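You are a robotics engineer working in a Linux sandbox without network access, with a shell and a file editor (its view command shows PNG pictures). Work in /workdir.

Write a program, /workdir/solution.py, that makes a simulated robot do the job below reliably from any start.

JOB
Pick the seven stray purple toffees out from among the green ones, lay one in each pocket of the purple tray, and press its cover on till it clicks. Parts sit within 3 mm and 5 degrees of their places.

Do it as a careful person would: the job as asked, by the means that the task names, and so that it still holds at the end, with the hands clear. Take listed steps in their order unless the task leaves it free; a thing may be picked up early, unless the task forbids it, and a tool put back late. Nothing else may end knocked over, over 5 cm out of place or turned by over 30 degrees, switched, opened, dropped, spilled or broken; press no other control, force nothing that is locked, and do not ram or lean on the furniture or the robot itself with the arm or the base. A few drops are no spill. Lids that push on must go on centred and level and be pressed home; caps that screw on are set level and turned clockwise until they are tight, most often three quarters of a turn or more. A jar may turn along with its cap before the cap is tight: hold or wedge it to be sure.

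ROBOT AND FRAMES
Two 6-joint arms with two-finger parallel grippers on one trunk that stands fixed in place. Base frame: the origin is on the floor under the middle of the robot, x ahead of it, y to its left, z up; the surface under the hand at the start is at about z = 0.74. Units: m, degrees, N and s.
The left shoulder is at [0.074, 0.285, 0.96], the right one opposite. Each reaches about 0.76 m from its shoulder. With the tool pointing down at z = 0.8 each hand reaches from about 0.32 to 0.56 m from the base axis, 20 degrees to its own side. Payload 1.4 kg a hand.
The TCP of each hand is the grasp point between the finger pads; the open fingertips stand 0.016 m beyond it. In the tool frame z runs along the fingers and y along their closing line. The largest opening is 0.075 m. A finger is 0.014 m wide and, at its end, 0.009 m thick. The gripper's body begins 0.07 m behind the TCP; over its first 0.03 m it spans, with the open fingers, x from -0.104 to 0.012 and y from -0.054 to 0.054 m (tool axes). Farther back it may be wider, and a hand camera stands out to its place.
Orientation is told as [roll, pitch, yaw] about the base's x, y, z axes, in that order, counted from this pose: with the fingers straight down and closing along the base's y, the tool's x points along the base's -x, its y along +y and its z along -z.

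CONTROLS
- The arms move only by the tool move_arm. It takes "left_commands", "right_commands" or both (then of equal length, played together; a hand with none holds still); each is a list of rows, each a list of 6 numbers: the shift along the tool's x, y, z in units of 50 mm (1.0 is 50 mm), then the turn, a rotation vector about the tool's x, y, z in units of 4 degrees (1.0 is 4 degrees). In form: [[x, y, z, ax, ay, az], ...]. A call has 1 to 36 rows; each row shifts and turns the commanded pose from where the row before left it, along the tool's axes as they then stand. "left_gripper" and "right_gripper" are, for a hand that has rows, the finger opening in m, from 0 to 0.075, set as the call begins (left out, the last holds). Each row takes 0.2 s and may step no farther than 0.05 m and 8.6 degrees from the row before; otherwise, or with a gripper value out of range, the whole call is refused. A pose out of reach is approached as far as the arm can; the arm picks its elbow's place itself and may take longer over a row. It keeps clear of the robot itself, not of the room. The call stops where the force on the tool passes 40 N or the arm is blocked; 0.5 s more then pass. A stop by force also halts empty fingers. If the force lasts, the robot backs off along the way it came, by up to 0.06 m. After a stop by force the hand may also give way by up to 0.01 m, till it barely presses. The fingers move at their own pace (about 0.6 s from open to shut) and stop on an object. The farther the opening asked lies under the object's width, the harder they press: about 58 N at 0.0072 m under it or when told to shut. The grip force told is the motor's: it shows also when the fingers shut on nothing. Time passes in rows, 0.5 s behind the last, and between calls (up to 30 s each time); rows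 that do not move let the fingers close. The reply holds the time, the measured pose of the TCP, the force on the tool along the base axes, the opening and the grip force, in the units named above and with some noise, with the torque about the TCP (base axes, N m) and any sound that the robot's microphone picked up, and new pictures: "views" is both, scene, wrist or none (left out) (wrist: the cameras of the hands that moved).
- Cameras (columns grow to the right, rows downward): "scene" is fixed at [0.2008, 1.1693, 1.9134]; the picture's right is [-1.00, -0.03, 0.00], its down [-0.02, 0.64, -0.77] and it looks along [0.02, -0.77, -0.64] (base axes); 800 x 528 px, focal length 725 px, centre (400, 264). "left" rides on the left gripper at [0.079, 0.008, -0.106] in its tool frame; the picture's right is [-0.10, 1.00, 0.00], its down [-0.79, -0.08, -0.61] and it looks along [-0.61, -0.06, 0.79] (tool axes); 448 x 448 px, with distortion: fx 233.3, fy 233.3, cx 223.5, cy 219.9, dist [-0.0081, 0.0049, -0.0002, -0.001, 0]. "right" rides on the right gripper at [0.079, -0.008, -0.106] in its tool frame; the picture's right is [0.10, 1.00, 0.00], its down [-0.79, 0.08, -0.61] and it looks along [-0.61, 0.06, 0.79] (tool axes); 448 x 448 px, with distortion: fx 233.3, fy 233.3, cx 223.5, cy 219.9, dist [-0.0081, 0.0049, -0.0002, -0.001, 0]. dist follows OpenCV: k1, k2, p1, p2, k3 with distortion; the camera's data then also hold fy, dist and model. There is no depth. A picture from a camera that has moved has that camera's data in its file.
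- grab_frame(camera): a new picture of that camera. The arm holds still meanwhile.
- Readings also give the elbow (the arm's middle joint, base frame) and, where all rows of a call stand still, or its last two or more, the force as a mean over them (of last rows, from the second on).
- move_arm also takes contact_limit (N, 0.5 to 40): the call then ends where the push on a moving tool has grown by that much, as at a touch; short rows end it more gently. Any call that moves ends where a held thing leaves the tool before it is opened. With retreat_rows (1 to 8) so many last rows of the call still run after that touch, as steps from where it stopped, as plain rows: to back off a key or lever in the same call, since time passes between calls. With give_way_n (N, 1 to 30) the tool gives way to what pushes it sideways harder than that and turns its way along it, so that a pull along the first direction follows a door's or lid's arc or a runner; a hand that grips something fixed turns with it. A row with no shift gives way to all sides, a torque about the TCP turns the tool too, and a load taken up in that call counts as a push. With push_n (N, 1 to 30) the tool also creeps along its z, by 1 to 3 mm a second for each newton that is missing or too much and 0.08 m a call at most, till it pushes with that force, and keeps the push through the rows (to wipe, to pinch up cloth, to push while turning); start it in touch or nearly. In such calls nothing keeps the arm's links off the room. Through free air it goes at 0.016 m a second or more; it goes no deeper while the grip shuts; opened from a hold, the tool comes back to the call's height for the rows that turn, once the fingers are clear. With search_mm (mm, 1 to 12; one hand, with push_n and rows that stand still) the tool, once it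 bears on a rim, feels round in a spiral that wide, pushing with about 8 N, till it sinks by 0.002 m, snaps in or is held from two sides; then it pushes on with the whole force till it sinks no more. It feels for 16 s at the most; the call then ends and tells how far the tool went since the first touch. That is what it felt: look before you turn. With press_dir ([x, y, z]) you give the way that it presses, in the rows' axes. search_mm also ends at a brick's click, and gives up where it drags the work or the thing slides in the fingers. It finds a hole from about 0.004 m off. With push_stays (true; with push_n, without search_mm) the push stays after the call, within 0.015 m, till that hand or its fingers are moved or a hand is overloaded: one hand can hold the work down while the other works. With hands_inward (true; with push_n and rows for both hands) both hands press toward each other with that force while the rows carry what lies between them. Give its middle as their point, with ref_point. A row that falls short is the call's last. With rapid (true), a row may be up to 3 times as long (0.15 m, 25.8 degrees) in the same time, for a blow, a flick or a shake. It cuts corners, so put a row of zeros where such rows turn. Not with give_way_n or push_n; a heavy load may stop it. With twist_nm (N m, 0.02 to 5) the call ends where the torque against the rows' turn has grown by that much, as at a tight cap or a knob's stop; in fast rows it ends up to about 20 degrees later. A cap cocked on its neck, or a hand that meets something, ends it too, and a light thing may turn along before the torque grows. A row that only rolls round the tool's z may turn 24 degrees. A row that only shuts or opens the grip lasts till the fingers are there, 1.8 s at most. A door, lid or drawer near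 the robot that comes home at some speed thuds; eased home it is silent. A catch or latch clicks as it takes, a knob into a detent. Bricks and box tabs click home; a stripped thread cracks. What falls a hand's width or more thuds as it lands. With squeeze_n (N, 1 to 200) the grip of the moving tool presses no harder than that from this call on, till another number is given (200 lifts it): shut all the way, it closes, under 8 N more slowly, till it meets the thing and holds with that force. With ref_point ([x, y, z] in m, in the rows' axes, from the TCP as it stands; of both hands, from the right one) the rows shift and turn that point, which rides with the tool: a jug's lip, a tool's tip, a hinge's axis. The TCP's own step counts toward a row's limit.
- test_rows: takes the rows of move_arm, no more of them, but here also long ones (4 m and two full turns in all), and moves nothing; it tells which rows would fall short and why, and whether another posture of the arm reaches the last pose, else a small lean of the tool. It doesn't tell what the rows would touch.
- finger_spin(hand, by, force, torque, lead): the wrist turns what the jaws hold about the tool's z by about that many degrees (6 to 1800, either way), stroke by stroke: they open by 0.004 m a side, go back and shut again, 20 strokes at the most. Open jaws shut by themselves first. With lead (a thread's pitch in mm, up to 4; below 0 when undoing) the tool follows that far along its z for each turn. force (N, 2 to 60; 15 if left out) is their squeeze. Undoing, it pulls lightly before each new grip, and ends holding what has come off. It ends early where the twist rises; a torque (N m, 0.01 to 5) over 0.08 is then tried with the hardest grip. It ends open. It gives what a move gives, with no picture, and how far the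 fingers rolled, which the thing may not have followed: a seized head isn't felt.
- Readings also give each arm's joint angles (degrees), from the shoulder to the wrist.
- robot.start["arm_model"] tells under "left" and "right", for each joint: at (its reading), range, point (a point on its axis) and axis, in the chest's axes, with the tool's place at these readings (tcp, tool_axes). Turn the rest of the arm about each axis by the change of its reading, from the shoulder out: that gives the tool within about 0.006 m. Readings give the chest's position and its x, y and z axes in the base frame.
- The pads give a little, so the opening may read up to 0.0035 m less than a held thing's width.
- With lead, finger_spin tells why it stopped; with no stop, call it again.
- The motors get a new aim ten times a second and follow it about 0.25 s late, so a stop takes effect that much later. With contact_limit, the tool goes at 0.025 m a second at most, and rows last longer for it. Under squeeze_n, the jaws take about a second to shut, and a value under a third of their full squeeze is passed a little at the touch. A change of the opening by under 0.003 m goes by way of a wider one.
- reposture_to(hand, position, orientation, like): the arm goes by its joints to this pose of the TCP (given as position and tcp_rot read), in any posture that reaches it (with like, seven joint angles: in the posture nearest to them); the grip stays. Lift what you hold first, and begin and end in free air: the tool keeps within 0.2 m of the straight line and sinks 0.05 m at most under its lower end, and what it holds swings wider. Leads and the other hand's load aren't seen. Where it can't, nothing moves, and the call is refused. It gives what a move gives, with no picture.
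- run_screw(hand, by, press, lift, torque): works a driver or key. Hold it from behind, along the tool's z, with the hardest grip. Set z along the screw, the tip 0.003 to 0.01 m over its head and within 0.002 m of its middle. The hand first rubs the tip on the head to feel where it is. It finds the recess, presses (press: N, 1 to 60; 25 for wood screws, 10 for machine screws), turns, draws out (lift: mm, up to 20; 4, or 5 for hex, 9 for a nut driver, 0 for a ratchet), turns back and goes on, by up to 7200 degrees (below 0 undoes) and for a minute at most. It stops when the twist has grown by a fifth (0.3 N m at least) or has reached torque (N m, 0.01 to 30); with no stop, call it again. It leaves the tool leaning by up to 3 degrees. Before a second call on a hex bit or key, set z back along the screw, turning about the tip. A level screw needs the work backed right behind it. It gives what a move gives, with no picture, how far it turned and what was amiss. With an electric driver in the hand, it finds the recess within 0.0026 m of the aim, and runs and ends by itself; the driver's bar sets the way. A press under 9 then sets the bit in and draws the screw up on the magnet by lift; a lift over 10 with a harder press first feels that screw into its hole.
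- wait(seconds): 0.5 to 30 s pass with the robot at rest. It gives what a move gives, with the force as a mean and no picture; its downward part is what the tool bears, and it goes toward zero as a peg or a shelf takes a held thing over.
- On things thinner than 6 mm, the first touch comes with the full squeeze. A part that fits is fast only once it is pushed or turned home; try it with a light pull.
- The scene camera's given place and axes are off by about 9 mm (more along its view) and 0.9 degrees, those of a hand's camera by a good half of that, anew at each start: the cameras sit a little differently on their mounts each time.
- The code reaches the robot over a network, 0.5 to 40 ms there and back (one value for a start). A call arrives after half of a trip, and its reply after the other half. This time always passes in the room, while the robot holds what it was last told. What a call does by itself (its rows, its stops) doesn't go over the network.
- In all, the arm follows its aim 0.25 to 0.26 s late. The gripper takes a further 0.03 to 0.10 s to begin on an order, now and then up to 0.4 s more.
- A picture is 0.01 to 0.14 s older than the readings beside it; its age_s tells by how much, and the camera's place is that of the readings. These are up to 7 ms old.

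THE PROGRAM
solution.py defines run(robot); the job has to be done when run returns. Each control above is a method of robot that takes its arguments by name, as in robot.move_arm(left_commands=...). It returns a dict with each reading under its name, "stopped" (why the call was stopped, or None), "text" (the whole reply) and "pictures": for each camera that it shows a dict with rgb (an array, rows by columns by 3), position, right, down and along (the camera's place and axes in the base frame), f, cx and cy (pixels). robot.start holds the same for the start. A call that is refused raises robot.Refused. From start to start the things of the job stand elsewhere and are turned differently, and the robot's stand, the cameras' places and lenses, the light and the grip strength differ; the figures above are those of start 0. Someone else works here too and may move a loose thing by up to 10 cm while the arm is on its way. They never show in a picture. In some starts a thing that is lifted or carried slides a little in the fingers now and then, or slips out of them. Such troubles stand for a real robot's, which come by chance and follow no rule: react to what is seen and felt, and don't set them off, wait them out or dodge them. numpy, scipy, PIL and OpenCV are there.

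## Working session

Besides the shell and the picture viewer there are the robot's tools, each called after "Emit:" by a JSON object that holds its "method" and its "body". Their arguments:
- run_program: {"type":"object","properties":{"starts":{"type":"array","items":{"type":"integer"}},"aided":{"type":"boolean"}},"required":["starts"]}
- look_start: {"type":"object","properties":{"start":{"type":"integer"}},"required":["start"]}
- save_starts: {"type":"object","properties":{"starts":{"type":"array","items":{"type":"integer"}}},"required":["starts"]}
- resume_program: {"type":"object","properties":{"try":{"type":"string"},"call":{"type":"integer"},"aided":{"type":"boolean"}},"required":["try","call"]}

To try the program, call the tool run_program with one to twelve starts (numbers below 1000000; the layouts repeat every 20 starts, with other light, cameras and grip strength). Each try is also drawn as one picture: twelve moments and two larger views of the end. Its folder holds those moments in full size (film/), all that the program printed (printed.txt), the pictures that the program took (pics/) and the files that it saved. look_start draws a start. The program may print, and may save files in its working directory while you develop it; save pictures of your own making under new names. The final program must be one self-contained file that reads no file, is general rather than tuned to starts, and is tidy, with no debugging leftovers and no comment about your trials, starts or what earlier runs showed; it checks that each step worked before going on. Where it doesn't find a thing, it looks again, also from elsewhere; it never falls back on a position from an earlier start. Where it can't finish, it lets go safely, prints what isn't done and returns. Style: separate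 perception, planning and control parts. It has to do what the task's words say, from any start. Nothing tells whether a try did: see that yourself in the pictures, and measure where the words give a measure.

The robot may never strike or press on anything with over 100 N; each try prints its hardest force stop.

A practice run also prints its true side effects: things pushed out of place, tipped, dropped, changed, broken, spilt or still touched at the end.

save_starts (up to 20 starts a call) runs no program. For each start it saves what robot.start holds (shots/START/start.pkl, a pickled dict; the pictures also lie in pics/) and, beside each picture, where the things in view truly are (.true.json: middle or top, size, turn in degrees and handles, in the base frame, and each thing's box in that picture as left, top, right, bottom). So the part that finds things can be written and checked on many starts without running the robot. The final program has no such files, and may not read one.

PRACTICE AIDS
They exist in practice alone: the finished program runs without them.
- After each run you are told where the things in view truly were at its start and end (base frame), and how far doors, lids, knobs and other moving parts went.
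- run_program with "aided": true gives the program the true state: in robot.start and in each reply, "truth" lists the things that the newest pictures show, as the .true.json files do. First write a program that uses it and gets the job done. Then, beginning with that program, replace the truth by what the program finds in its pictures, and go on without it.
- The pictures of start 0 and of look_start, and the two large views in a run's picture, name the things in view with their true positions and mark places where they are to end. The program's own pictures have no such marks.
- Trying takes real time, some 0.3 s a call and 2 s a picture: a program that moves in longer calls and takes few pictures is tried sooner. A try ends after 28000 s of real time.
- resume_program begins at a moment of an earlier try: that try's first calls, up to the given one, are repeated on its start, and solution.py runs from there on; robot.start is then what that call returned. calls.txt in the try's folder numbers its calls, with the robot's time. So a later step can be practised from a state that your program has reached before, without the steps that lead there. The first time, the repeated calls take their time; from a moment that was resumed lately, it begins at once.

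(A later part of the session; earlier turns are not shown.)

```bash
cd /workdir && cat dev/p2.py
```

```text
# ------------------------------------------------------------------ planning

LIFT = 64 * MM              # takes a toffee from the bin's floor over its rim
COVER_LIFT = 56 * MM        # takes the cover over the bin's rim
TIP_ABOVE_BASE = 3.5 * MM   # how far the fingertips stay above a toffee's underside
CAMERA_TO_BASE = 99 * MM    # how near a hand's camera may come to the axis of its arm's base
LEAST_ELBOW = 38 * DEG      # a straighter arm swings, and misjudges forces
RELEASE_OPENING, PINCH_OPENING, SLIDING_OPENING = 37 * MM, 35.5 * MM, 12 * MM
FIRM_PINCH = 29.6 * MM      # a narrower pinch sits too high on a toffee's rounded back
HOOK_SLACK = 11 * MM        # how far short of an edge the fingers come down to draw it
LONGEST_TRAY_DRAW, LONGEST_BIN_DRAW = 32 * MM, 37 * MM      # how far they may be drawn out from under the plate

# The tool's pose in the thing's frame as it grips, and as it comes down, which is tilted next to a wall.
Grip = namedtuple("Grip", "tool entry opening cost")
Move = namedtuple("Move", "cost thing grip place")
Draw = namedtuple("Draw", "tool shift")


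class Kinematics:
    """The arm's joints as the robot describes them."""

    def __init__(self, start, side):
        model = start["arm_model"][side]
        self.used = [i for i, axis in enumerate(model["axis"]) if np.any(axis)]
        chest = pose(np.array(start["chest axes"]).T, start["chest position"])
        self.at = np.array(model["at"])[self.used] * DEG
        self.limits = np.array(model["range"])[self.used] * DEG + (3 * DEG, -3 * DEG)
        self.limits[2, 0] = max(self.limits[2, 0], LEAST_ELBOW)
        self.points = transform(chest, np.array(model["point"])[self.used])
        axes = np.array(model["axis"])[self.used] @ chest[:3, :3].T
        self.axes = axes / np.linalg.norm(axes, axis=1)[:, None]
        self.tool = chest @ pose(orthonormal(np.array(model["tool_axes"]).T), model["tcp"])

    def bearing(self, pos):
        return np.arctan2(pos[1] - self.points[0, 1], pos[0] - self.points[0, 0])

    def distance(self, pos):
        return np.linalg.norm(pos[:2] - self.points[0, :2])

    def forward(self, joints):
        frame, points, axes = np.eye(4), [], []
        for turn, point, axis in zip(rotation(self.axes * (joints - self.at)[:, None]), self.points, self.axes):
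            points.append(transform(frame, point))
            axes.append(frame[:3, :3] @ axis)
            frame = frame @ pose(turn, point - turn @ point)
        frame = frame @ self.tool
        return frame, np.vstack([np.cross(axes, frame[:3, 3] - points).T, np.transpose(axes)])

    def solve(self, goal):
        """Joint angles that reach the goal with some room to spare, or None."""
        bearing = self.bearing(goal[:3, 3])
        roll = wrap(bearing - yaw_of(goal @ pose(FINGERS_DOWN)))
        if abs(roll) > np.abs(self.limits[5]).max() + 15 * DEG:
            return None
        joints = np.array([bearing * np.sign(self.axes[0, 2]), 0.6, 1.7, 0.9, np.pi / 2,
                           roll * np.sign(self.axes[5] @ self.tool[:3, 2])])
        weight = np.array([1, 1, 1, 0.2, 0.2, 0.2])
        for _ in range(14):
            joints = np.clip(joints, *self.limits.T)
            frame, jac = self.forward(joints)
            error, jac = weight * gap(frame, goal), jac * weight[:, None]
            if np.linalg.norm(error) < 2e-5:
                return joints
            step = np.linalg.solve(jac.T @ jac + 1e-5 * np.eye(6), jac.T @ error)
            joints = joints + step * min(1, 0.5 / np.abs(step).max())
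        return None


def body_points(tool, opening):
    """The outer corners of the gripper and its camera."""
    jaw = opening / 2 / MM
    corners = ((7, jaw + 18, 0), (12, max(jaw + 26, 35), -70), (-60, max(jaw + 26, 45), -70), (-104, 36, -70),
               (29, 10, -90), (88, 15, -100), (95, 15, -112), (101, 15, -124))
    return transform(tool, np.array([(x, side * y, z) for side in (-1, 1) for x, y, z in corners]) * MM)


def clears_plate(tool, opening):
    """Whether the hand keeps clear of the robot's own plate, with some room for steering."""
    corners = body_points(tool, opening)
    return not np.any((corners[:, 0] < PLATE_X + 7 * MM) & (corners[:, 2] < PLATE_Z + 4 * MM))


def grip_on(heading, lean, tip_height, along=0.0):
    """The tool's pose in a thing's frame, along being towards the side away from the camera.

    tip_height is how far the fingers' lowest corner stays above the thing's origin.
    """
    drop = FINGER_REACH * np.cos(lean) + FINGER_HALF_WIDTH * abs(np.sin(lean))
    offset = along - 10 * MM * np.sin(lean)
    return tool_pose((offset * np.cos(heading), offset * np.sin(heading), tip_height + drop), heading, lean)


FINGER_EDGES = np.array([(x, y, z) for first, last, thickness, z in FINGER_STEPS
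                         for x in np.linspace(first, last, (last - first) // 7 + 1) for y in (0, thickness)]) * MM


def finger_points(tool, opening):
    """Points on the fingers' edges."""
    one = FINGER_EDGES + (0, opening / 2, 0)
    return transform(tool, np.vstack([one, one * (1, -1, 1)]))


def entries(heading, lean, along):
    """One grip on a toffee with all the ways to come down to it: narrower, or tilted about the lower fingertip."""
    tool = grip_on(heading * DEG, lean * DEG, TIP_ABOVE_BASE - TOFFEE_HALF[2], along * MM)
    cost = 0.2 * abs(lean + 8) + 0.3 * max(lean - 8, 0) + 0.6 * max(lean - 16, 0) + 0.15 * abs(along)
    grips = []
    for tilt, (opening, tightness) in product((0, 5, -5, 9, -9, 14, -14), ((42, 0), (38, 2), (35.5, 5))):
        pivot = pose(pos=(0, np.sign(tilt) * opening / 2 * MM, FINGER_REACH))
        entry = tool @ pivot @ pose(rotation([tilt * DEG, 0, 0])) @ inverse(pivot)
        lowest = finger_points(entry, opening * MM)[:, 2].min() + TOFFEE_HALF[2]
        entry = shifted(entry, z=max(2 * MM - lowest, 0)) if tilt else tool
        grips.append(Grip(tool, entry, opening * MM, cost + tightness + 0.35 * abs(tilt) + (tilt != 0)))
    return grips


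GRIPS = [entries(*choice) for choice in product((90, -90), (-10, -5, -15, 0, 8, 16, 24), (0, -5, 5, -10, 10, -15, 15))]
GRIP_FINGERS = np.array([[finger_points(grip.entry, grip.opening) for grip in row] for row in GRIPS])
GRIP_COSTS = np.array([[grip.cost for grip in row] for row in GRIPS])


def ranked_grips(toffee, surroundings, wanted_room=5 * MM):
    """Grips whose fingers fit between walls and neighbours, best first. A neighbour gives way to a light touch."""
    fingers = transform(toffee, GRIP_FINGERS)
    wall, neighbour = surroundings.from_walls(fingers), surroundings.from_toffees(fingers) + 2 * MM
    costs = GRIP_COSTS + (2 * np.maximum(wanted_room - wall, 0) + 1.5 * np.maximum(wanted_room - neighbour, 0)) / MM
    costs[np.minimum(wall, neighbour) < 0.5 * MM] = np.inf
    grips = [row[cost.argmin()]._replace(cost=cost.min()) for row, cost in zip(GRIPS, costs) if cost.min() < np.inf]
    return sorted((grip for grip in grips if surroundings.clears_stand(body_points(toffee @ grip.entry, grip.opening))),
                  key=lambda grip: grip.cost)


def can_take(hand, toffee, grip):
    return hand.can_work_at(toffee @ grip.entry, grip.opening) and (
        grip.entry is grip.tool or hand.can_work_at(toffee @ grip.tool, 35 * MM))


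def can_grip(hand, toffee):
    """Whether the hand could grip the toffee if it lay alone."""
    return any(can_take(hand, toffee, row[0]) for row in GRIPS)


def ranked_places(hand, tool, places):
    """The places (cost, pose), turned either way, best first. A camera near the plate or facing it costs more."""
    def awkward(goal):
        return 0.6 * max(8 * MM - hand.past_plate(goal), 0) / MM + abs(yaw_of(goal @ pose(FINGERS_DOWN))) / (90 * DEG)

    ways = [(cost + awkward(way @ tool), way) for cost, place in places for way in both_ways(place)]
    return sorted(ways, key=lambda pair: pair[0])


def plan_move(hand, toffee, grips, places, has_room=lambda tool: True):
    """The cheapest way to take the toffee to one of the places, which are given as (cost, pose); or None."""
    best, least = None, np.inf
    for grip in sorted(grips, key=lambda grip: grip.cost):
        ways = ranked_places(hand, grip.tool, places) if grip.cost < least else []
        if ways and grip.cost + ways[0][0] < least and can_take(hand, toffee, grip):
            for cost, way in ways:
                goal = way @ grip.tool
                if grip.cost + cost < least and has_room(goal) and hand.can_work_at(goal, RELEASE_OPENING):
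                    best, least = Move(grip.cost + cost, toffee, grip, way), grip.cost + cost
    return best


def best_place(hand, tool, places, opening):
    """The cheapest of the places that the hand can take its load to, or None."""
    for _, way in ranked_places(hand, tool, places):
        if hand.reaches(way @ tool, opening) and hand.past_plate(way @ tool) > -10 * MM:
            return way
    return None


# Points on what a toffee covers, and on what it covers together with the fingers.
TOFFEE_FOOT = with_z(np.vstack([rectangle_points(TOFFEE_HALF[:2], 6 * MM, 1 * MM)[0], (0, 0), (0, 0.015), (0, -0.015)]))
LAYING_ROOM = np.vstack([TOFFEE_FOOT, with_z(rectangle_points(np.array([30, 14]) * MM, 7 * MM, 0)[0])])


def clear_places(surroundings, taker, takers_bin, pockets):
    """Places in the bin, in its frame, from which the taker can bring a toffee to a pocket; as (cost, pose)."""
    spots = np.array(list(product(range(-110, 111, 5), range(-85, 91, 5), (0,)))) * MM
    scored = []
    for yaw in np.arange(0, 180, 15) * DEG:
        place = flat_pose(0, 0, LYING_Z - TABLE_Z, yaw)
        rooms = surroundings.room(transform(surroundings.bin, transform(place, LAYING_ROOM) + spots[:, None]))
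        for spot, room in zip(spots[rooms > 0], rooms[rooms > 0]):
            distance = taker.arm.distance(transform(takers_bin, spot))
            scored.append((min(room, 12 * MM) - 0.03 * distance, shifted(place, *spot)))
    tried, places = [], []
    for _, place in sorted(scored, key=lambda pair: -pair[0]):
        if len(tried) < 14 and not any(coincide(place, other, 25.5 * MM, 40 * DEG) for other in tried):
            tried.append(place)
            grips = ranked_grips(surroundings.bin @ place, surroundings, 8 * MM)
            moves = [plan_move(taker, shifted(takers_bin @ place, x, y), grips, pockets)
                     for x, y in ((-0.008, 0), (0.008, 0.008))]
            if None not in moves:
                cramped = 8 * MM - surroundings.room(transform(surroundings.bin @ place, LAYING_ROOM))
                places.append((max(move.cost for move in moves) + max(cramped / MM, 0), place))
    return places


def roomiest_place_near(place, surroundings):
    shifts = np.array(list(product(range(-16, 17, 2), range(-16, 17, 2), (0,)))) * MM
    rooms = np.minimum(surroundings.room(transform(place, LAYING_ROOM) + shifts[:, None]), 10 * MM)
    best = np.argmax(rooms - 0.15 * np.linalg.norm(shifts, axis=1))
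    dbg('roomiest', shifts[best] / MM, rooms[best] / MM, rooms[len(rooms) // 2] / MM)
    return shifted(place, *shifts[best]) if rooms[best] > 0 else place


def presses_on(hand, toffee):
    """The poses in which the hand can set its fingertips on the toffee's back."""
    presses = [toffee @ grip_on(heading * DEG, lean * DEG, TOFFEE_HALF[2])
               for lean, heading in product((-10, 0, 10, 20), (0, 180, 90, -90))]
    return [press for press in presses
            if hand.reaches(press, SLIDING_OPENING) and hand.reaches(shifted(press, z=LIFT), SLIDING_OPENING)]


def grip_cost(toffee, surroundings, grippers, most=np.inf):
    """The cost of the best grip that one of the grippers can take on the toffee, but no more than most."""
    for grip in ranked_grips(toffee, surroundings, 7 * MM):
        if grip.cost < most and any(can_take(gripper, shifted(toffee, x=-4 * MM), grip) for gripper in grippers):
            return grip.cost
    return most


def plan_slide(hand, surroundings, grippers, most):
    """A press on a toffee and a shift to where one of the grippers can take it, for less than most; or None."""
    def has_room(press):
        return (surroundings.from_walls(finger_points(press, SLIDING_OPENING)) > 1 * MM
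                and surroundings.clears_stand(body_points(press, SLIDING_OPENING)))

    toffee, shifts = surroundings.toffee, []
    foot = transform(toffee, TOFFEE_FOOT)
    for shift in np.array(list(product(range(-42, 43, 7), range(-42, 43, 7), (0,)))) * MM:
        swept = foot + shift * np.array([0.33, 0.66, 1])[:, None, None]
        pushed = -surroundings.from_toffees(swept).min()
        if pushed < 8 * MM and surroundings.from_walls(swept[-1]) > 2 * MM and np.linalg.norm(shift) > 9 * MM:
            shifts.append((0.15 * np.linalg.norm(shift) / MM + max(pushed / MM + 2, 0), *shift[:2]))
    presses = [press for press in presses_on(hand, toffee)
               if has_room(press) and surroundings.from_toffees(finger_points(press, SLIDING_OPENING)) > -1.5 * MM]
    best = None
    for cost, x, y in sorted(shifts)[:40]:
        ends = (press for press in presses
                if has_room(shifted(press, x, y)) and hand.reaches(shifted(press, x, y), SLIDING_OPENING))
        press = next(ends, None) if cost < most else None
        if press is not None:
            total = cost + grip_cost(shifted(toffee, x, y), surroundings, grippers, most)
            if total < most:
                best, most = Draw(press, np.array([x, y])), total
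    return best


def clearance(frame, half, other, others_half):
    """The distance between two rectangles on the table."""
    border, others_border = (with_z(rectangle_points(size, 5 * MM, 0)[0]) for size in (half, others_half))
    return min(beyond(other, others_half, transform(frame, border)).min(),
               beyond(frame, half, transform(other, others_border)).min())


def free_run(frame, half, direction, wanted, cover):
    """How much of the wanted way a thing can be drawn before it meets the cover."""
    return next((way for way in np.arange(0, wanted, MM)
                 if clearance(shifted(frame, *direction * way), half, cover, COVER_HALF[:2]) < 5 * MM), wanted)


def plan_tray_draw(hand, tray, pockets, cover, wanted):
    """The shut fingers in the middle one of these pockets, and the shift with which they draw the tray forward."""
    pocket = min(pockets, key=lambda pocket: abs(pocket[1, 3] - tray[1, 3]) - 0.3 * pocket[0, 3])
    pocket = max(both_ways(pocket), key=lambda way: way[0, 1])
    forward = pocket[:2, 1]
    way = free_run(tray, TRAY_HALF, forward, wanted, cover)
    along = POCKET_HALF[1] - FINGER_HALF_WIDTH - HOOK_SLACK
    for lean in (0, -5, -10):
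        tool = pocket @ grip_on(90 * DEG, lean * DEG, 3 * MM - TOFFEE_HALF[2], along)
        if way > 4 * MM and hand.can_work_at(tool, 0):
            return Draw(tool, forward * way)
    return None


def plan_bin_draw(hand, bin_pose, cover, wanted):
    """The shut fingers inside the bin's far wall, and the shift with which they draw it forward."""
    forward = bin_pose[:2, 1]
    way = free_run(bin_pose, BIN_HALF, forward, wanted, cover)
    for x, lean, heading in product((0, 0.03, -0.03), (0, 10, 20), (0, 180)):
        spot = bin_pose @ pose(pos=(x, BIN_HALF[1] - BIN_WALL - FINGER_STEPS[1][2] * MM - HOOK_SLACK, 0))
        tool = spot @ grip_on(heading * DEG, lean * DEG, 28 * MM, -10 * MM)
        farthest = shifted(tool, *forward * (way + 2 * HOOK_SLACK))
        if way > 4 * MM and hand.can_work_at(tool, 0, 40 * MM) and hand.reaches(farthest, 0):
            return Draw(tool, forward * way)
    return None


def plan_pinches(hand, toffee):
    """The tool's poses in a seated toffee's frame with the fingertips beside it, just over the deck; best first."""
    over_deck = DECK_H - POCKET_FLOOR_H - TOFFEE_HALF[2] + 1 * MM
    choices = ((-5, 0), (-10, 0), (0, 0), (-15, -2), (-20, -3), (-15, 3), (-20, 2), (-25, -2), (-25, 4), (8, 0))
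    tools = [grip_on(heading * DEG, lean * DEG, over_deck, along * MM)
             for (lean, along), heading in product(choices, (90, -90))]
    return [tool for tool in tools
            if hand.can_work_at(toffee @ tool, PINCH_OPENING, 30 * MM) and hand.past_plate(toffee @ tool) > 3 * MM]


def viewpoint(hand, target, distance, turns=(0, 25, 50, -25, 75, -50), leans=(0, 10, 20, 30), rise=0.4):
    """A pose that shows the target clear of the fingers and of the plate, or None.

    turns are from the arm's own direction, in degrees like the leans; rise is the
    tangent of the angle by which the target lies above the picture's middle.
    """
    ray = np.array([0, -rise, 1]) / np.hypot(rise, 1)
    bearing = hand.arm.bearing(target)
    for turn, lean, farther in product(turns, leans, (0, 0.015, 0.03)):
        tool = tool_pose((0, 0, 0), bearing + np.sign(bearing) * turn * DEG, lean * DEG)
        tool[:3, 3] = target - transform(tool @ hand.eye.mount, ray * (distance + farther))
        camera = (tool @ hand.eye.mount)[:3, 3]
        past_plate = camera[0] + (target[0] - 0.035 - camera[0]) * (camera[2] - PLATE_Z) / (camera[2] - target[2])
        if past_plate > PLATE_X and tool[2, 3] > target[2] + 0.074 and hand.reaches(tool, 42 * MM):
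            return tool
    return None


COVER_RIM = underside(COVER_HALF * (1, 1, 0))


def overhang(points, cover):
    """How far the points stand out towards the walls, beyond the cover and the room that is known to be free."""
    rim = transform(cover, COVER_RIM)
    return max(points[:, 0].max() - max(FREE_X, *rim[:, 0]), min(FREE_Y, *rim[:, 1]) - points[:, 1].min(), 0)


def cover_grips(hand, cover, leans, headings, lift, spare):
    """The grips on the handle, across it or over its ends, that the arm can take with so much reach to spare."""
    outward = rotation([0, 0, hand.arm.bearing(cover[:3, 3])]) @ (spare, 0, 0)
    for lean, heading in product(leans, headings):
        tool = grip_on(heading * DEG, lean * DEG, 2 * COVER_HALF[2] + 4 * MM)
        opening = (36 if heading % 180 else 72) * MM
        if hand.can_work_at(shifted(cover @ tool, *outward), opening, lift):
            yield Grip(tool, tool, opening, overhang(body_points(cover @ tool, opening), cover))


def closing_grips(hand, cover, tray):
    """The grips across the handle with which the cover can be put on the tray."""
    home = [(0, shifted(tray, z=COVER_HOME_H))]
    for spare in (20 * MM, 4 * MM):
        for grip in cover_grips(hand, cover, (-8, 0, 6, 12, 18, 24), (90, -90), COVER_LIFT, spare):
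            if best_place(hand, grip.tool, home, grip.opening) is not None:
                yield grip


def plan_cover_relay(hand, cover, tray, bin_pose):
    """A short move of the cover over the bare table to where there is a grip for putting it on, or None."""
    def has_room(place, room):
        return (clearance(place, COVER_HALF[:2], tray, TRAY_HALF) > room
                and clearance(place, COVER_HALF[:2], bin_pose, BIN_HALF) > room
                and overhang(transform(place, COVER_RIM), cover) < 2 * MM)

    def can_close_from(place):
        return all(any(closing_grips(hand, shifted(place, *outward[:, 0] * off), tray)) for off in (15 * MM, -10 * MM))

    grips = sorted((grip for spare in (15 * MM, 0, -20 * MM) for headings in ((90, -90), (0, 180))
                    for grip in cover_grips(hand, cover, (0, 10, 20, 28, 36, 44), headings, 30 * MM, spare)),
                   key=lambda grip: grip.cost)
    outward = rotation([0, 0, hand.arm.bearing(cover[:3, 3])])
    ways = product((0, -30, -60, -90, -120, -150), (0, 30, -30, 60, -60), (0, 25, -25, 50, -50, 75, -75))
    for out, aside, turn in sorted(ways, key=np.linalg.norm) if grips else ():
        way = np.r_[outward @ (out * MM, aside * MM, 0), 0, 0, turn * DEG]
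        place = moved(cover, way)
        if (all(has_room(moved(cover, way * share), room) for share, room in ((0.33, 0), (0.66, 3 * MM), (1, 10 * MM)))
                and can_close_from(place)):
            for grip in grips:
                if hand.can_work_at(place @ grip.tool, grip.opening, 30 * MM):
                    return Move(0, cover, grip, place)
    return None


# ------------------------------------------------------------------- control

STILL = [0.0] * 6


class Setback(Exception):
    """A step didn't work; the job is taken up again from a new look."""


@dataclass
class Load:
    """What a hand carries."""

    tool: np.ndarray        # the tool's pose in the thing's frame
    taken_at: np.ndarray    # the tool's pose as it was read when it gripped
    first_print: np.ndarray = None      # a toffee's print as it looked then


def steps_to(start, end, step):
    """Evenly spaced poses on the straight way from start, which is left out, to end."""
    way = gap(start, end)
    count = int(max(np.linalg.norm(way[:3]) / step, np.linalg.norm(way[3:]) / (8 * DEG))) + 1
    return [moved(start, way * (i + 1) / count) for i in range(count)]


class Hand:
    """Moves one arm, in poses as its eye believes them to be."""

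    def __init__(self, robot, side):
        self.robot, self.side = robot, side
        self.arm = Kinematics(robot.start, side)
        self.reply = robot.start
        self.command = self.reading()
        self.eye = Eye(inverse(self.reading()) @ View(robot.start["pictures"][side]).pose)
        self.interrupted = False    # the last move was cut short
        self.adrift = False         # after such a move, the command is only roughly known
        self.sounds = []
        self.load = None

    def read(self, name):
        return self.reply[self.side + "_" + name]

    def reading(self):
        turn = Rotation.from_euler("xyz", self.read("tcp_rot"), degrees=True).as_matrix()
        return pose(turn @ FINGERS_DOWN, self.read("position"))

    def pose(self):
        return self.as_believed(self.reading())

    def holds(self):
        return self.read("width") > 8 * MM and self.read("grasp_force") > 4

    def as_believed(self, reading):
        return moved(reading, self.eye.offset(self.arm.bearing(reading[:3, 3])))

    def as_read(self, goal):
        return moved(goal, -self.eye.offset(self.arm.bearing(goal[:3, 3])))

    def reaches(self, goal, opening):
        command = self.as_read(goal)
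        return (clears_plate(command, opening) and not self.off_the_base(command).any()
                and self.arm.solve(command) is not None)

    def off_the_base(self, command):
        """The level shift that keeps the camera clear of the arm's own base."""
        out = (command @ self.eye.mount)[:2, 3] - self.arm.points[0, :2]
        return out * max(CAMERA_TO_BASE / np.linalg.norm(out) - 1, 0)

    def past_plate(self, goal):
        """How far the camera would stand out beyond the plate's edge; behind it, the plate hides the work."""
        return (goal @ self.eye.mount)[0, 3] - PLATE_X

    def can_work_at(self, goal, opening, lift=LIFT):
        return (self.past_plate(goal) > -3 * MM and self.reaches(goal, opening)
                and self.reaches(shifted(goal, z=lift), opening))

    def send(self, path, rest, **options):
        """Command the poses, then so many rows of rest. After a stop, the command is where the hand is."""
        steps = [inverse(before) @ after for before, after in zip([self.command] + path, path)]
        rows = [np.r_[step[:3, 3] / 0.05, rotvec(step[:3, :3]) / (4 * DEG)].tolist() for step in steps]
        try:
            self.reply = self.robot.move_arm(**{self.side + "_commands": rows + [STILL] * rest}, **options)
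        except self.robot.Refused as refusal:
            raise Setback(f"a move was refused: {refusal}") from refusal
        self.sounds.append(str(self.reply.get("heard", "")))
        if self.reply["stopped"] or any("out of reach" in key for key in self.reply):
            self.command, self.interrupted, self.adrift = self.reading(), True, True
        elif path:
            self.command = path[-1]

    def play(self, path, opening=None, rest=0, look=True, **options):
        """Run through the commanded poses, wait for the soft arm to stop swinging, then take a picture."""
        if opening is not None:
            options[self.side + "_gripper"] = float(np.clip(opening, 0, FULL_OPENING))
        self.interrupted = False
        self.send(path, rest, **options)
        for _ in range(5):
            before = self.reading()
            self.send([], 1, views="wrist" if look else "none")
            if np.linalg.norm(gap(before, self.reading())[:3]) < 0.7 * MM:
                break
        if look:
            reading = self.reading()
            self.eye.take(self.reply["pictures"][self.side], reading, self.arm.bearing(reading[:3, 3]))

    def straight(self, command, step=0.035, **options):
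        self.follow(steps_to(self.command, command, step), **options)

    def follow(self, path, **options):
        while len(path) > 30:
            self.play(path[:30], **dict(options, look=False))
            if self.interrupted:
                return self.play([], **dict(options, rest=1))
            path = path[30:]
        self.play(path, **options)

    def go(self, goal, **options):
        self.straight(self.as_read(goal), **options)

    def nudge(self, six, **options):
        """Move the command by so much, which also works off the joints' friction."""
        self.straight(moved(self.command, np.asarray(six, float)), **options)

    def rise(self, height, **options):
        self.straight(pose(self.command[:3, :3], self.command[:3, 3] * (1, 1, 0)
                           + (0, 0, self.reading()[2, 3] + height)), step=0.02, **options)

    def draw(self, shift, extra=0.0):
        """Move so far on the level against a friction that holds the soft arm back, then ease off."""
        at_ease = gap(self.reading(), self.command)
        goal = shifted(self.reading(), *shift * (1 + extra / np.linalg.norm(shift)))
        for attempt in range(10):
            rest, strain = gap(self.reading(), goal), gap(moved(self.reading(), at_ease), self.command)
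            dbg('draw', rest / ([MM] * 3 + [DEG] * 3), strain[:3] / MM)
            if rest[:2] @ shift < 3.5 * MM * np.linalg.norm(shift) or np.linalg.norm(strain[:3]) > 50 * MM:
                break
            self.nudge(rest * (1 if attempt == 0 else 0.6), step=0.005, look=False)
        self.straight(moved(self.reading(), at_ease), step=0.005, look=False)

    def grip(self, opening, rest=3, **options):
        self.play([], opening=opening, rest=rest, **options)

    def swing(self, goal, **options):
        """From free air, go by the joints, which keeps clear of their limits, and never dip below the ends."""
        if self.adrift:
            self.command, self.adrift = self.reading(), False
        command = self.as_read(goal)
        first = np.array(self.read("joint angles"))[self.arm.used] * DEG
        last = self.arm.solve(command)
        if last is None:
            return self.straight(command, **options)
        lowest = min(self.command[2, 3], command[2, 3])
        fine = [self.arm.forward(first + (last - first) * share)[0] for share in np.linspace(0, 1, 21)]
        ways = np.array([gap(a, b) for a, b in zip(fine, fine[1:])])
        count = int(20 * max(np.linalg.norm(ways[:, :3], axis=1).max() / 0.033,
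                             np.linalg.norm(ways[:, 3:], axis=1).max() / (7 * DEG))) + 1
        path = [self.arm.forward(first + (last - first) * i / count)[0] for i in range(1, count)]
        path = [shifted(frame, *1.3 * self.off_the_base(frame), max(lowest - frame[2, 3], 0)) for frame in path]
        legs = zip([self.command] + path, path + [command])
        self.follow([frame for start, end in legs for frame in steps_to(start, end, 0.045)], **options)

    def steer(self, aim, good_enough, tries=7):
        """Nudge towards the pose that aim() reads from the newest picture; True once it is there."""
        trailing = gap(self.reading(), self.command)[:3]
        for attempt in range(tries + 1):
            goal = aim()
            error = gap(self.pose(), goal)
            dbg('steer', error / ([MM] * 3 + [DEG] * 3))
            if good_enough(inverse(goal) @ self.pose()):
                return True
            held_back = np.linalg.norm(gap(self.reading(), self.command)[:3] - trailing) > 12 * MM
            if attempt == tries or held_back or (attempt > 1 and self.interrupted):
                return False
            self.nudge(error * (1 if np.linalg.norm(error[:3]) > 4 * MM else 0.8), step=0.008)
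```

```bash
cd /workdir && sed -n 1,430p dev/p1.py
```

```text
"""Sort the purple toffees into the tasting tray and press its cover on.

The joint readings are degrees off and the hand cameras sit loosely, so every
fine step is steered by pictures: outlines of the parts are fitted to the hand
camera's image, and the camera is tied to the tool by finding the fingertips.
The right hand fills and closes the tray; the left hand brings within its reach
the toffees that lie too far away.

Lengths are in metres and angles in radians. Poses are 4 x 4 matrices.
"""
from collections import namedtuple
from contextlib import suppress
from dataclasses import dataclass
from functools import cached_property, partial
from itertools import product

import cv2
import numpy as np
from scipy.ndimage import map_coordinates
from scipy.spatial.transform import Rotation

MM = 1e-3
DEG = np.pi / 180

# The parts. A toffee's frame is at its middle, those of the others lie under theirs.
TABLE_Z = 0.74
TOFFEE_HALF = np.array([15.5, 30, 8]) * MM
BIN_HALF, BIN_WALL = np.array([160, 135]) * MM, 4 * MM
LYING_Z = TABLE_Z + BIN_WALL + TOFFEE_HALF[2]
BIN_RIM_PROFILE = np.array([(-135, -27), (35, 50)]) * MM    # height over y: the front is lower
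TRAY_HALF = np.array([101, 85]) * MM
DECK_HALF = np.array([94.2, 78.3]) * MM
FLANGE_H, POCKET_FLOOR_H, DECK_H = 4.7 * MM, 6.2 * MM, 14 * MM
POCKET_HALF = np.array([17.7, 32.3]) * MM
LINER_INSET = 1.15 * MM
POCKETS = np.array([(44.2 * (i - 1.5), -36.1) for i in range(4)]
                   + [(44.2 * (i - 1), 36.1) for i in range(3)]) * MM
COVER_HALF = np.array([98, 82, 14.4]) * MM
HANDLE_HALF, HANDLE_ROUNDING = np.array([7.7, 25.7, 10.8]) * MM, 3 * MM
HANDLE_H = 2 * COVER_HALF[2] + HANDLE_HALF[2]
COVER_HOME_H = 6 * MM

# The robot. The plate that carries the arms overhangs the table's near edge.
FINGERS_DOWN = np.diag([-1.0, 1.0, -1.0])
FULL_OPENING = 75 * MM
FINGER_REACH, FINGER_HALF_WIDTH = 14 * MM, 7 * MM
# A finger's cross sections, in mm: from x, to x, thickness, z.
FINGER_STEPS = ((-7, 7, 9, 14), (-34, 7, 14, 4), (-49, 7, 22, -13), (-49, 7, 22, -34))
SEEN_TIP = np.array([7.5, 1.7, 12.7]) * MM
PLATE_X, PLATE_Z = 0.165, 0.865
STAND_Z = 0.875     # the top of the display that stands to the left of the bin
FREE_X, FREE_Y = 0.66, -0.44    # the walls ahead and on the right stand beyond these lines


# ------------------------------------------------------------------ geometry

def rotation(vector):
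    return Rotation.from_rotvec(vector).as_matrix()


def rotvec(matrix):
    return Rotation.from_matrix(matrix).as_rotvec()


def pose(rot=np.eye(3), pos=(0, 0, 0)):
    frame = np.eye(4)
    frame[:3, :3], frame[:3, 3] = rot, pos
    return frame


def flat_pose(x, y, z, yaw):
    return pose(rotation([0, 0, yaw]), (x, y, z))


def inverse(frame):
    return pose(frame[:3, :3].T, -frame[:3, :3].T @ frame[:3, 3])


def transform(frame, points):
    return np.asarray(points) @ frame[:3, :3].T + frame[:3, 3]


def mm_deg(*six):
    """A shift in millimetres and a turn in degrees as one vector."""
    return np.array(six) * np.repeat([MM, DEG], 3)


def small_move(six):
    return pose(rotation(six[3:]), six[:3])


def shifted(frame, x=0.0, y=0.0, z=0.0):
    return pose(frame[:3, :3], frame[:3, 3] + (x, y, z))


def gap(frame, goal):
    """Shift and turn, along the base axes, that take frame to goal."""
    return np.r_[goal[:3, 3] - frame[:3, 3], rotvec(goal[:3, :3] @ frame[:3, :3].T)]


def moved(frame, six):
    return pose(rotation(six[3:]) @ frame[:3, :3], frame[:3, 3] + six[:3])


def apart(frame, other):
    """The level distance between two poses."""
    return np.linalg.norm(frame[:2, 3] - other[:2, 3])


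def yaw_of(frame):
    return np.arctan2(frame[1, 0], frame[0, 0])


def flattened(frame):
    return flat_pose(*frame[:3, 3], np.arctan2(-frame[0, 1], frame[1, 1]))


def both_ways(frame):
    """A symmetric part's pose and the same turned by half a turn."""
    return [frame, frame @ flat_pose(0, 0, 0, np.pi)]


def wrap(angle, period=2 * np.pi):
    return (angle + period / 2) % period - period / 2


def coincide(frame, other, shift, turn):
    """Whether two poses of a symmetric part differ by less than this level shift and this turn."""
    return apart(frame, other) < shift and abs(wrap(yaw_of(frame) - yaw_of(other), np.pi)) < turn


def orthonormal(matrix):
    u, _, vt = np.linalg.svd(matrix)
    return u @ vt


def tool_pose(pos, yaw, lean=0.0):
    """Fingers down; a positive lean points them away from the hand's camera."""
    return pose(rotation([0, 0, yaw]) @ rotation([0, -lean, 0]) @ FINGERS_DOWN, pos)


def with_z(points, z=0.0):
    return np.concatenate([points, np.broadcast_to(z, points.shape[:-1])[..., None]], axis=-1)


def underside(half):
    """The lower corners of a box."""
    return np.array(list(product((-1, 1), (-1, 1), (-1,)))) * half


SIDES = np.array([(1.0, 0), (-1, 0), (0, 1), (0, -1)])


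def rectangle_points(half, step, inset):
    """Points along the sides of a rectangle, with their outward normals."""
    points, normals = [], []
    for normal in SIDES:
        along = np.array([-normal[1], normal[0]])
        reach = np.abs(along) @ half - inset
        spots = np.linspace(-reach, reach, int(2 * reach / step) + 1)[:, None]
        points.append(normal * half + spots * along)
        normals.append(normal + 0 * spots)
    return np.vstack(points), np.vstack(normals)


def box_silhouette(half, height, eye, step, rounding=0.0):
    """Points on the edges that bound a box as seen from eye, with their normals and directions."""
    centre = np.array([0, 0, height])
    points, normals, directions = [], [], []
    for axis, along in enumerate(np.eye(3)):
        spots = np.arange(step / 2 + rounding - half[axis], half[axis] - rounding - step / 4, step)[:, None]
        for one, other in product((-1, 1), repeat=2):
            faces = np.array([one * np.roll(along, 1), other * np.roll(along, 2)])
            if np.ptp(np.sign(faces @ (eye - centre) - np.abs(faces) @ half)) > 0:
                core = centre + faces.sum(0) * (half - rounding)
                out = np.cross(along, eye - core)
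                out *= np.sign(out @ faces.sum(0)) / np.linalg.norm(out)
                points.append(core + rounding * out + spots * along)
                normals.append(out + 0 * spots)
                directions.append(along + 0 * spots)
    return np.vstack(points), np.vstack(normals), np.vstack(directions)


def beyond(frame, half, points):
    """How far the points lie outside a rectangle; negative inside it."""
    return (np.abs(transform(inverse(frame), points)[..., :2]) - half).max(-1)


SEATS = [flat_pose(x, y, POCKET_FLOOR_H + TOFFEE_HALF[2], 0) for x, y in POCKETS]    # toffees in the tray's frame


def robust_fit(residuals, spreads, scale, start=None, rounds=3):
    """Gauss-Newton with a Cauchy loss and a zero-mean prior of the given spreads."""
    information = np.diag(np.asarray(spreads) ** -2.0)
    x = np.zeros(len(spreads)) if start is None else start
    for _ in range(rounds):
        r = residuals(x)
        jac = np.array([residuals(x + step) - r for step in 1e-6 * np.eye(len(x))]).T / 1e-6
        weight = 1 / (1 + (r / scale) ** 2) / max(scale, 0.6) ** 2
        hessian = jac.T @ (jac * weight[:, None]) + information
        x = x - np.linalg.solve(hessian, jac.T @ (weight * r) + information @ x)
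    return x


# ---------------------------------------------------------------- perception

WIDE, NARROW = (9, 6, 4, 2.5), (4, 3, 2.5)    # search radii for edges, in pixels

Fit = namedtuple("Fit", "pose hits")


def sample(image, pixels):
    return map_coordinates(image, [pixels[..., 1], pixels[..., 0]], order=1, cval=np.nan)


class View:
    """A white-balanced picture, scaled so that the table has a brightness of about 1."""

    def __init__(self, picture):
        self.focal = np.array([picture["f"], picture.get("fy", picture["f"])])
        self.centre = np.array([picture["cx"], picture["cy"]])
        self.dist = np.array(picture.get("dist", np.zeros(5)), float)
        axes = np.array([picture["right"], picture["down"], picture["along"]]).T
        self.pose = pose(orthonormal(axes), picture["position"])
        rgb = np.asarray(picture["rgb"], np.float32)
        pixels = rgb[::3, ::3].reshape(-1, 3)
        grey = pixels[np.ptp(pixels, axis=1) <= max(0.25, np.percentile(
            np.ptp(pixels, axis=1) / (pixels.mean(1) + 1), 20)) * (pixels.mean(1) + 1)]
        light = grey[grey.mean(1) >= 0.6 * np.percentile(grey.mean(1), 90)]
        self.rgb = rgb / np.maximum(np.median(light, axis=0), 1)
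        self.red, self.green, self.blue = self.rgb.transpose(2, 0, 1)
        self.soft = cv2.GaussianBlur(self.rgb, (0, 0), 0.8)
        self.purple = (self.soft[..., 2] - self.soft[..., 1]) / (self.soft.mean(2) + 0.1)

    @cached_property
    def wall(self):
        """From 0 to 1: how much bluer than their surroundings the pixels are, as the bin's clear walls make them."""
        tint = self.soft[..., 1:].min(2) - self.soft[..., 0]
        plain = ((tint > -0.1) & (self.soft[..., 1] > 0.45)).astype(np.float32)
        around = cv2.GaussianBlur(tint * plain, (0, 0), 30) / (cv2.GaussianBlur(plain, (0, 0), 30) + 1e-3)
        bluer = tint - around * np.minimum(self.soft[..., 1] / 0.7, 1)
        return np.clip((bluer - 0.004) / 0.035, 0, 1) * (self.soft[..., 1] > 0.3)

    def project(self, points):
        depth = np.maximum(points[..., 2], 1e-3)
        x, y = points[..., 0] / depth, points[..., 1] / depth
        k1, k2, p1, p2, k3 = self.dist
        r2 = np.minimum(x * x + y * y, 4)
        gain = 1 + r2 * (k1 + r2 * (k2 + r2 * k3))
        bent = np.stack([x * gain + 2 * p1 * x * y + p2 * (r2 + 2 * x * x),
                         y * gain + p1 * (r2 + 2 * y * y) + 2 * p2 * x * y], -1)
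        return bent * self.focal + self.centre

    def edges(self, image, frame, points, normals, radius, along=None):
        """The strongest rise in brightness near each model point, along its normal."""
        along = np.cross([0, 0, 1.0], normals) if along is None else along
        at = self.project(transform(frame, points))
        tangent = self.project(transform(frame, points + MM * along)) - at
        tangent /= np.linalg.norm(tangent, axis=1)[:, None] + 1e-9
        normal = np.c_[-tangent[:, 1], tangent[:, 0]]
        outward = self.project(transform(frame, points + MM * normals)) - at
        normal *= np.sign((normal * outward).sum(1))[:, None]
        steps = np.arange(-radius - 1, radius + 1.01, 0.25)
        line = at[:, None] + steps[None, :, None] * normal[:, None]
        profile = sum(sample(image, line + k * tangent[:, None]) for k in (-0.7, 0, 0.7)) / 3
        rise, steps = np.nan_to_num(profile[:, 8:] - profile[:, :-8]), steps[4:-4]
        peak = rise.max(1)
        near_peak = np.abs(steps - steps[rise.argmax(1)][:, None]) < 2
        weight = np.clip(rise - peak[:, None] / 2, 0, None) * near_peak
        offset = (weight * steps).sum(1) / (weight.sum(1) + 1e-9)
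        peak = peak * np.isfinite(profile).all(1) * (np.abs(offset) < radius - 0.5)
        return at + offset[:, None] * normal, normal, peak


class Matches:
    """Model points paired with the picture's edges."""

    def __init__(self, *parts):
        points, pixels, normals, self.good = map(np.concatenate, zip(*parts))
        self.points, self.pixels, self.normals = points[self.good], pixels[self.good], normals[self.good]

    def errors(self, view, frame):
        return ((view.project(transform(frame, self.points)) - self.pixels) * self.normals).sum(1)

    def hits(self, view, frame, within=1.2):
        """For every model point, whether an edge was found right at it."""
        hit = self.good.copy()
        hit[self.good] = np.abs(self.errors(view, frame)) < within
        return hit


TRAY_BORDER, TRAY_BORDER_OUT = rectangle_points(TRAY_HALF, 5 * MM, 12 * MM)
POCKET_RIM, POCKET_RIM_OUT = rectangle_points(POCKET_HALF, 5 * MM, 5 * MM)
TRAY_RIMS, TRAY_RIMS_OUT = (POCKETS[:, None] + POCKET_RIM).reshape(-1, 2), np.tile(POCKET_RIM_OUT, (len(POCKETS), 1))
DECK = np.array([spot for spot in with_z(np.array(list(product(range(-90, 91, 5), range(-75, 76, 5)))) * MM, DECK_H)
                 if (np.abs(spot[:2] - POCKETS) - POCKET_HALF).max(1).min() > 2.5 * MM])


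def match_tray(view, frame, radius):
    """The tray's border, then its pockets; which edge shows depends on where the camera is."""
    eye = inverse(frame)[:3, 3]
    away = TRAY_BORDER_OUT
    flange, deck, eye_at = np.abs(away) @ TRAY_HALF, np.abs(away) @ DECK_HALF, away @ eye[:2]
    side_shows = eye_at > flange
    deck_hides = ~side_shows & ((deck - eye_at) / (eye[2] - DECK_H) > (flange - eye_at) / (eye[2] - FLANGE_H))
    border = with_z(TRAY_BORDER + away * np.where(deck_hides, deck - flange, 0)[:, None],
                    np.where(side_shows, 0, np.where(deck_hides, DECK_H, FLANGE_H)))
    rim, out = TRAY_RIMS, TRAY_RIMS_OUT
    slope = ((eye[:2] - rim) * out).sum(1) / (eye[2] - DECK_H)
    liner_shows = slope * (DECK_H - POCKET_FLOOR_H) < LINER_INSET
    rim = with_z(rim - out * (LINER_INSET * liner_shows)[:, None], np.where(liner_shows, POCKET_FLOOR_H, DECK_H))
    points = np.vstack([border, rim])
    pixels, normals, rise = view.edges(view.green, frame, points, with_z(np.vstack([away, -out])), radius)
    inside, outside = pixels - 2.5 * normals, pixels + 2.5 * normals
    good = ((rise > 0.1) & (sample(view.purple, inside) > 0.2) & (sample(view.purple, outside) < 0.15)
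            & (sample(view.green, outside) > 0.4))
    return Matches((points, pixels, normals, good))


def whole_tray_shows(view, fit):
    """Whether the tray's border pins it down both ways."""
    sides = [fit.hits[:len(TRAY_BORDER)][TRAY_BORDER_OUT @ out > 0.5].mean() for out in SIDES]
    return min(max(sides[:2]), max(sides[2:])) > 0.25 and fit.hits.sum() >= 50


def part_of_tray_shows(view, fit):
    """Whether some of the tray's edges pin it down both ways, and its deck is where they put it."""
    deck = view.project(transform(fit.pose, DECK))
    purple = sample(view.purple, deck)
    white = (sample(view.green, deck) > 0.6) & (purple < 0.08)
    each_way = fit.hits @ np.abs(np.vstack([TRAY_BORDER_OUT, TRAY_RIMS_OUT]))
    return each_way.sum() >= 30 and each_way.min() >= 6 and white.sum() < 0.2 * (purple > 0.2).sum()


BIN_BORDER, BIN_BORDER_OUT = rectangle_points(BIN_HALF, 8 * MM, 15 * MM)
OFF_THE_WALL = with_z(np.vstack([BIN_BORDER_OUT, -BIN_BORDER_OUT]))


def bin_outlines(eye):
    """Where the tint of the bin's clear walls ends on the outside, then on the inside: at the rim or at the foot."""
    from_inside = eye[..., :2] @ BIN_BORDER_OUT.T < np.abs(BIN_BORDER_OUT) @ BIN_HALF
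    rim = np.interp(BIN_BORDER[:, 1], *BIN_RIM_PROFILE)
    heights = np.concatenate([np.where(from_inside, rim, 0), np.where(from_inside, BIN_WALL, rim)], axis=-1)
    return with_z(np.vstack([BIN_BORDER, BIN_BORDER - BIN_WALL * BIN_BORDER_OUT])) + heights[..., None] * (0, 0, 1)


def match_bin(view, frame, radius):
    points = bin_outlines(inverse(frame)[:3, 3])
    pixels, normals, rise = view.edges(-view.wall, frame, points, OFF_THE_WALL, radius)
    inside, outside = sample(view.wall, pixels - 2.5 * normals), sample(view.wall, pixels + 2.5 * normals)
    return Matches((points, pixels, normals, (rise > 0.15) & (inside - outside > 0.25) & (outside < 0.4)))


def toffee_outline():
    """Points on the two crimps: halfway up each tooth, and along the crimps' sides."""
    ends = [(x, s * 28.25, 0, 0, s, 0) for s in (-1, 1) for x in np.arange(-13.95, 14, 3.1)]
    sides = [(s * 15.4, e * y, 0, s, 0, 0) for e in (-1, 1) for s in (-1, 1) for y in (21, 23, 25, 27)]
    table = np.array(ends + sides, float)
    return table[:, :3] * MM, table[:, 3:]


TOFFEE_EDGE, TOFFEE_EDGE_OUT = toffee_outline()


def match_toffee(view, frame, radius):
    pixels, normals, rise = view.edges(view.blue, frame, TOFFEE_EDGE, TOFFEE_EDGE_OUT, radius)
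    inside, outside = pixels - 2.5 * normals, pixels + 2.5 * normals
    dark, light = sample(view.soft[..., 2], inside), sample(view.soft[..., 2], outside)
    crimp = sample(view.purple, inside) > np.where(sample(view.soft[..., 1], inside) < 0.15, -0.02, 0.1)
    good = (rise > 0.07) & (dark < 0.5) & (light > 1.4 * dark) & crimp
    return Matches((TOFFEE_EDGE, pixels, normals, good))


def handle_edges(view, frame, radius):
    points, out, along = box_silhouette(HANDLE_HALF, HANDLE_H, inverse(frame)[:3, 3], 2 * MM, HANDLE_ROUNDING)
    pixels, normals, rise = view.edges(view.green, frame, points, out, radius, along)
    inside, outside = sample(view.purple, pixels - 2.5 * normals), sample(view.purple, pixels + 2.5 * normals)
    return points, pixels, normals, (rise > 0.06) & (inside > 0.25) & (outside < 0.7 * inside)


def shell_edges(view, frame, radius):
    points, out, along = box_silhouette(COVER_HALF, COVER_HALF[2], inverse(frame)[:3, 3], 5 * MM)
    pixels, normals, rise = view.edges(view.red, frame, points, out, radius, along)
    inside = pixels - 2.5 * normals
    good = (rise > 0.03) & (sample(view.green, inside) > 0.45) & (sample(view.purple, inside) < 0.15)
    return points, pixels, normals, good


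def match_handle(view, frame, radius):
    return Matches(handle_edges(view, frame, radius))


def match_cover(view, frame, radius):
    return Matches(handle_edges(view, frame, radius), shell_edges(view, frame, radius))


def find_fingertips(view, mount, opening):
    """The camera's pose on the tool from where the fingertips show, or None if they are unclear."""
    tips = np.array([SEEN_TIP * (1, side, 1) + (0, side * opening / 2, 0) for side in (-1, 1)])
    zoom, found = 8, []
    for column, row in view.project(transform(inverse(mount), tips)).astype(int):
        patch = cv2.resize(view.green[row - 35:row + 55, column - 35:column + 35], None,
                           fx=zoom, fy=zoom, interpolation=cv2.INTER_CUBIC)
        dark, light = np.percentile(patch, 6), np.median(patch[:20 * zoom])
        count, labels = cv2.connectedComponents((patch < (dark + light) / 2).astype(np.uint8))
        rows, columns = np.nonzero(labels == np.bincount(labels[-1], minlength=count + 1)[1:].argmax() + 1)
        if light < 1.8 * dark or len(rows) == 0 or rows.min() == 0:
            return None
        point = columns[rows < rows.min() + 1.5 * zoom]
        if np.ptp(point) > 9 * zoom:
            return None
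        found.append((column - 35.5 + (point.mean() + 0.5) / zoom, row - 35.5 + rows.min() / zoom))

    def errors(x):
        return (view.project(transform(inverse(moved(mount, x)), tips)) - found).ravel() * 4

    x = robust_fit(errors, mm_deg(30, 30, 30, 1.5, 1.5, 1.5), 2.0, rounds=25)
    plausible = np.abs(x[:3]).max() < 16 * MM and np.abs(x[3:]).max() < 2 * DEG
    return moved(mount, x) if plausible else None


class Eye:
    """A hand's camera, and what it tells about the hand's true tilt and height.

    The reading's error is kept as two tilts, in and across the arm's own vertical
    plane, and a height. It is learnt from things that are known to lie flat.
    """

    def __init__(self, mount):
        self.mount, self.calibrated = mount, False
```

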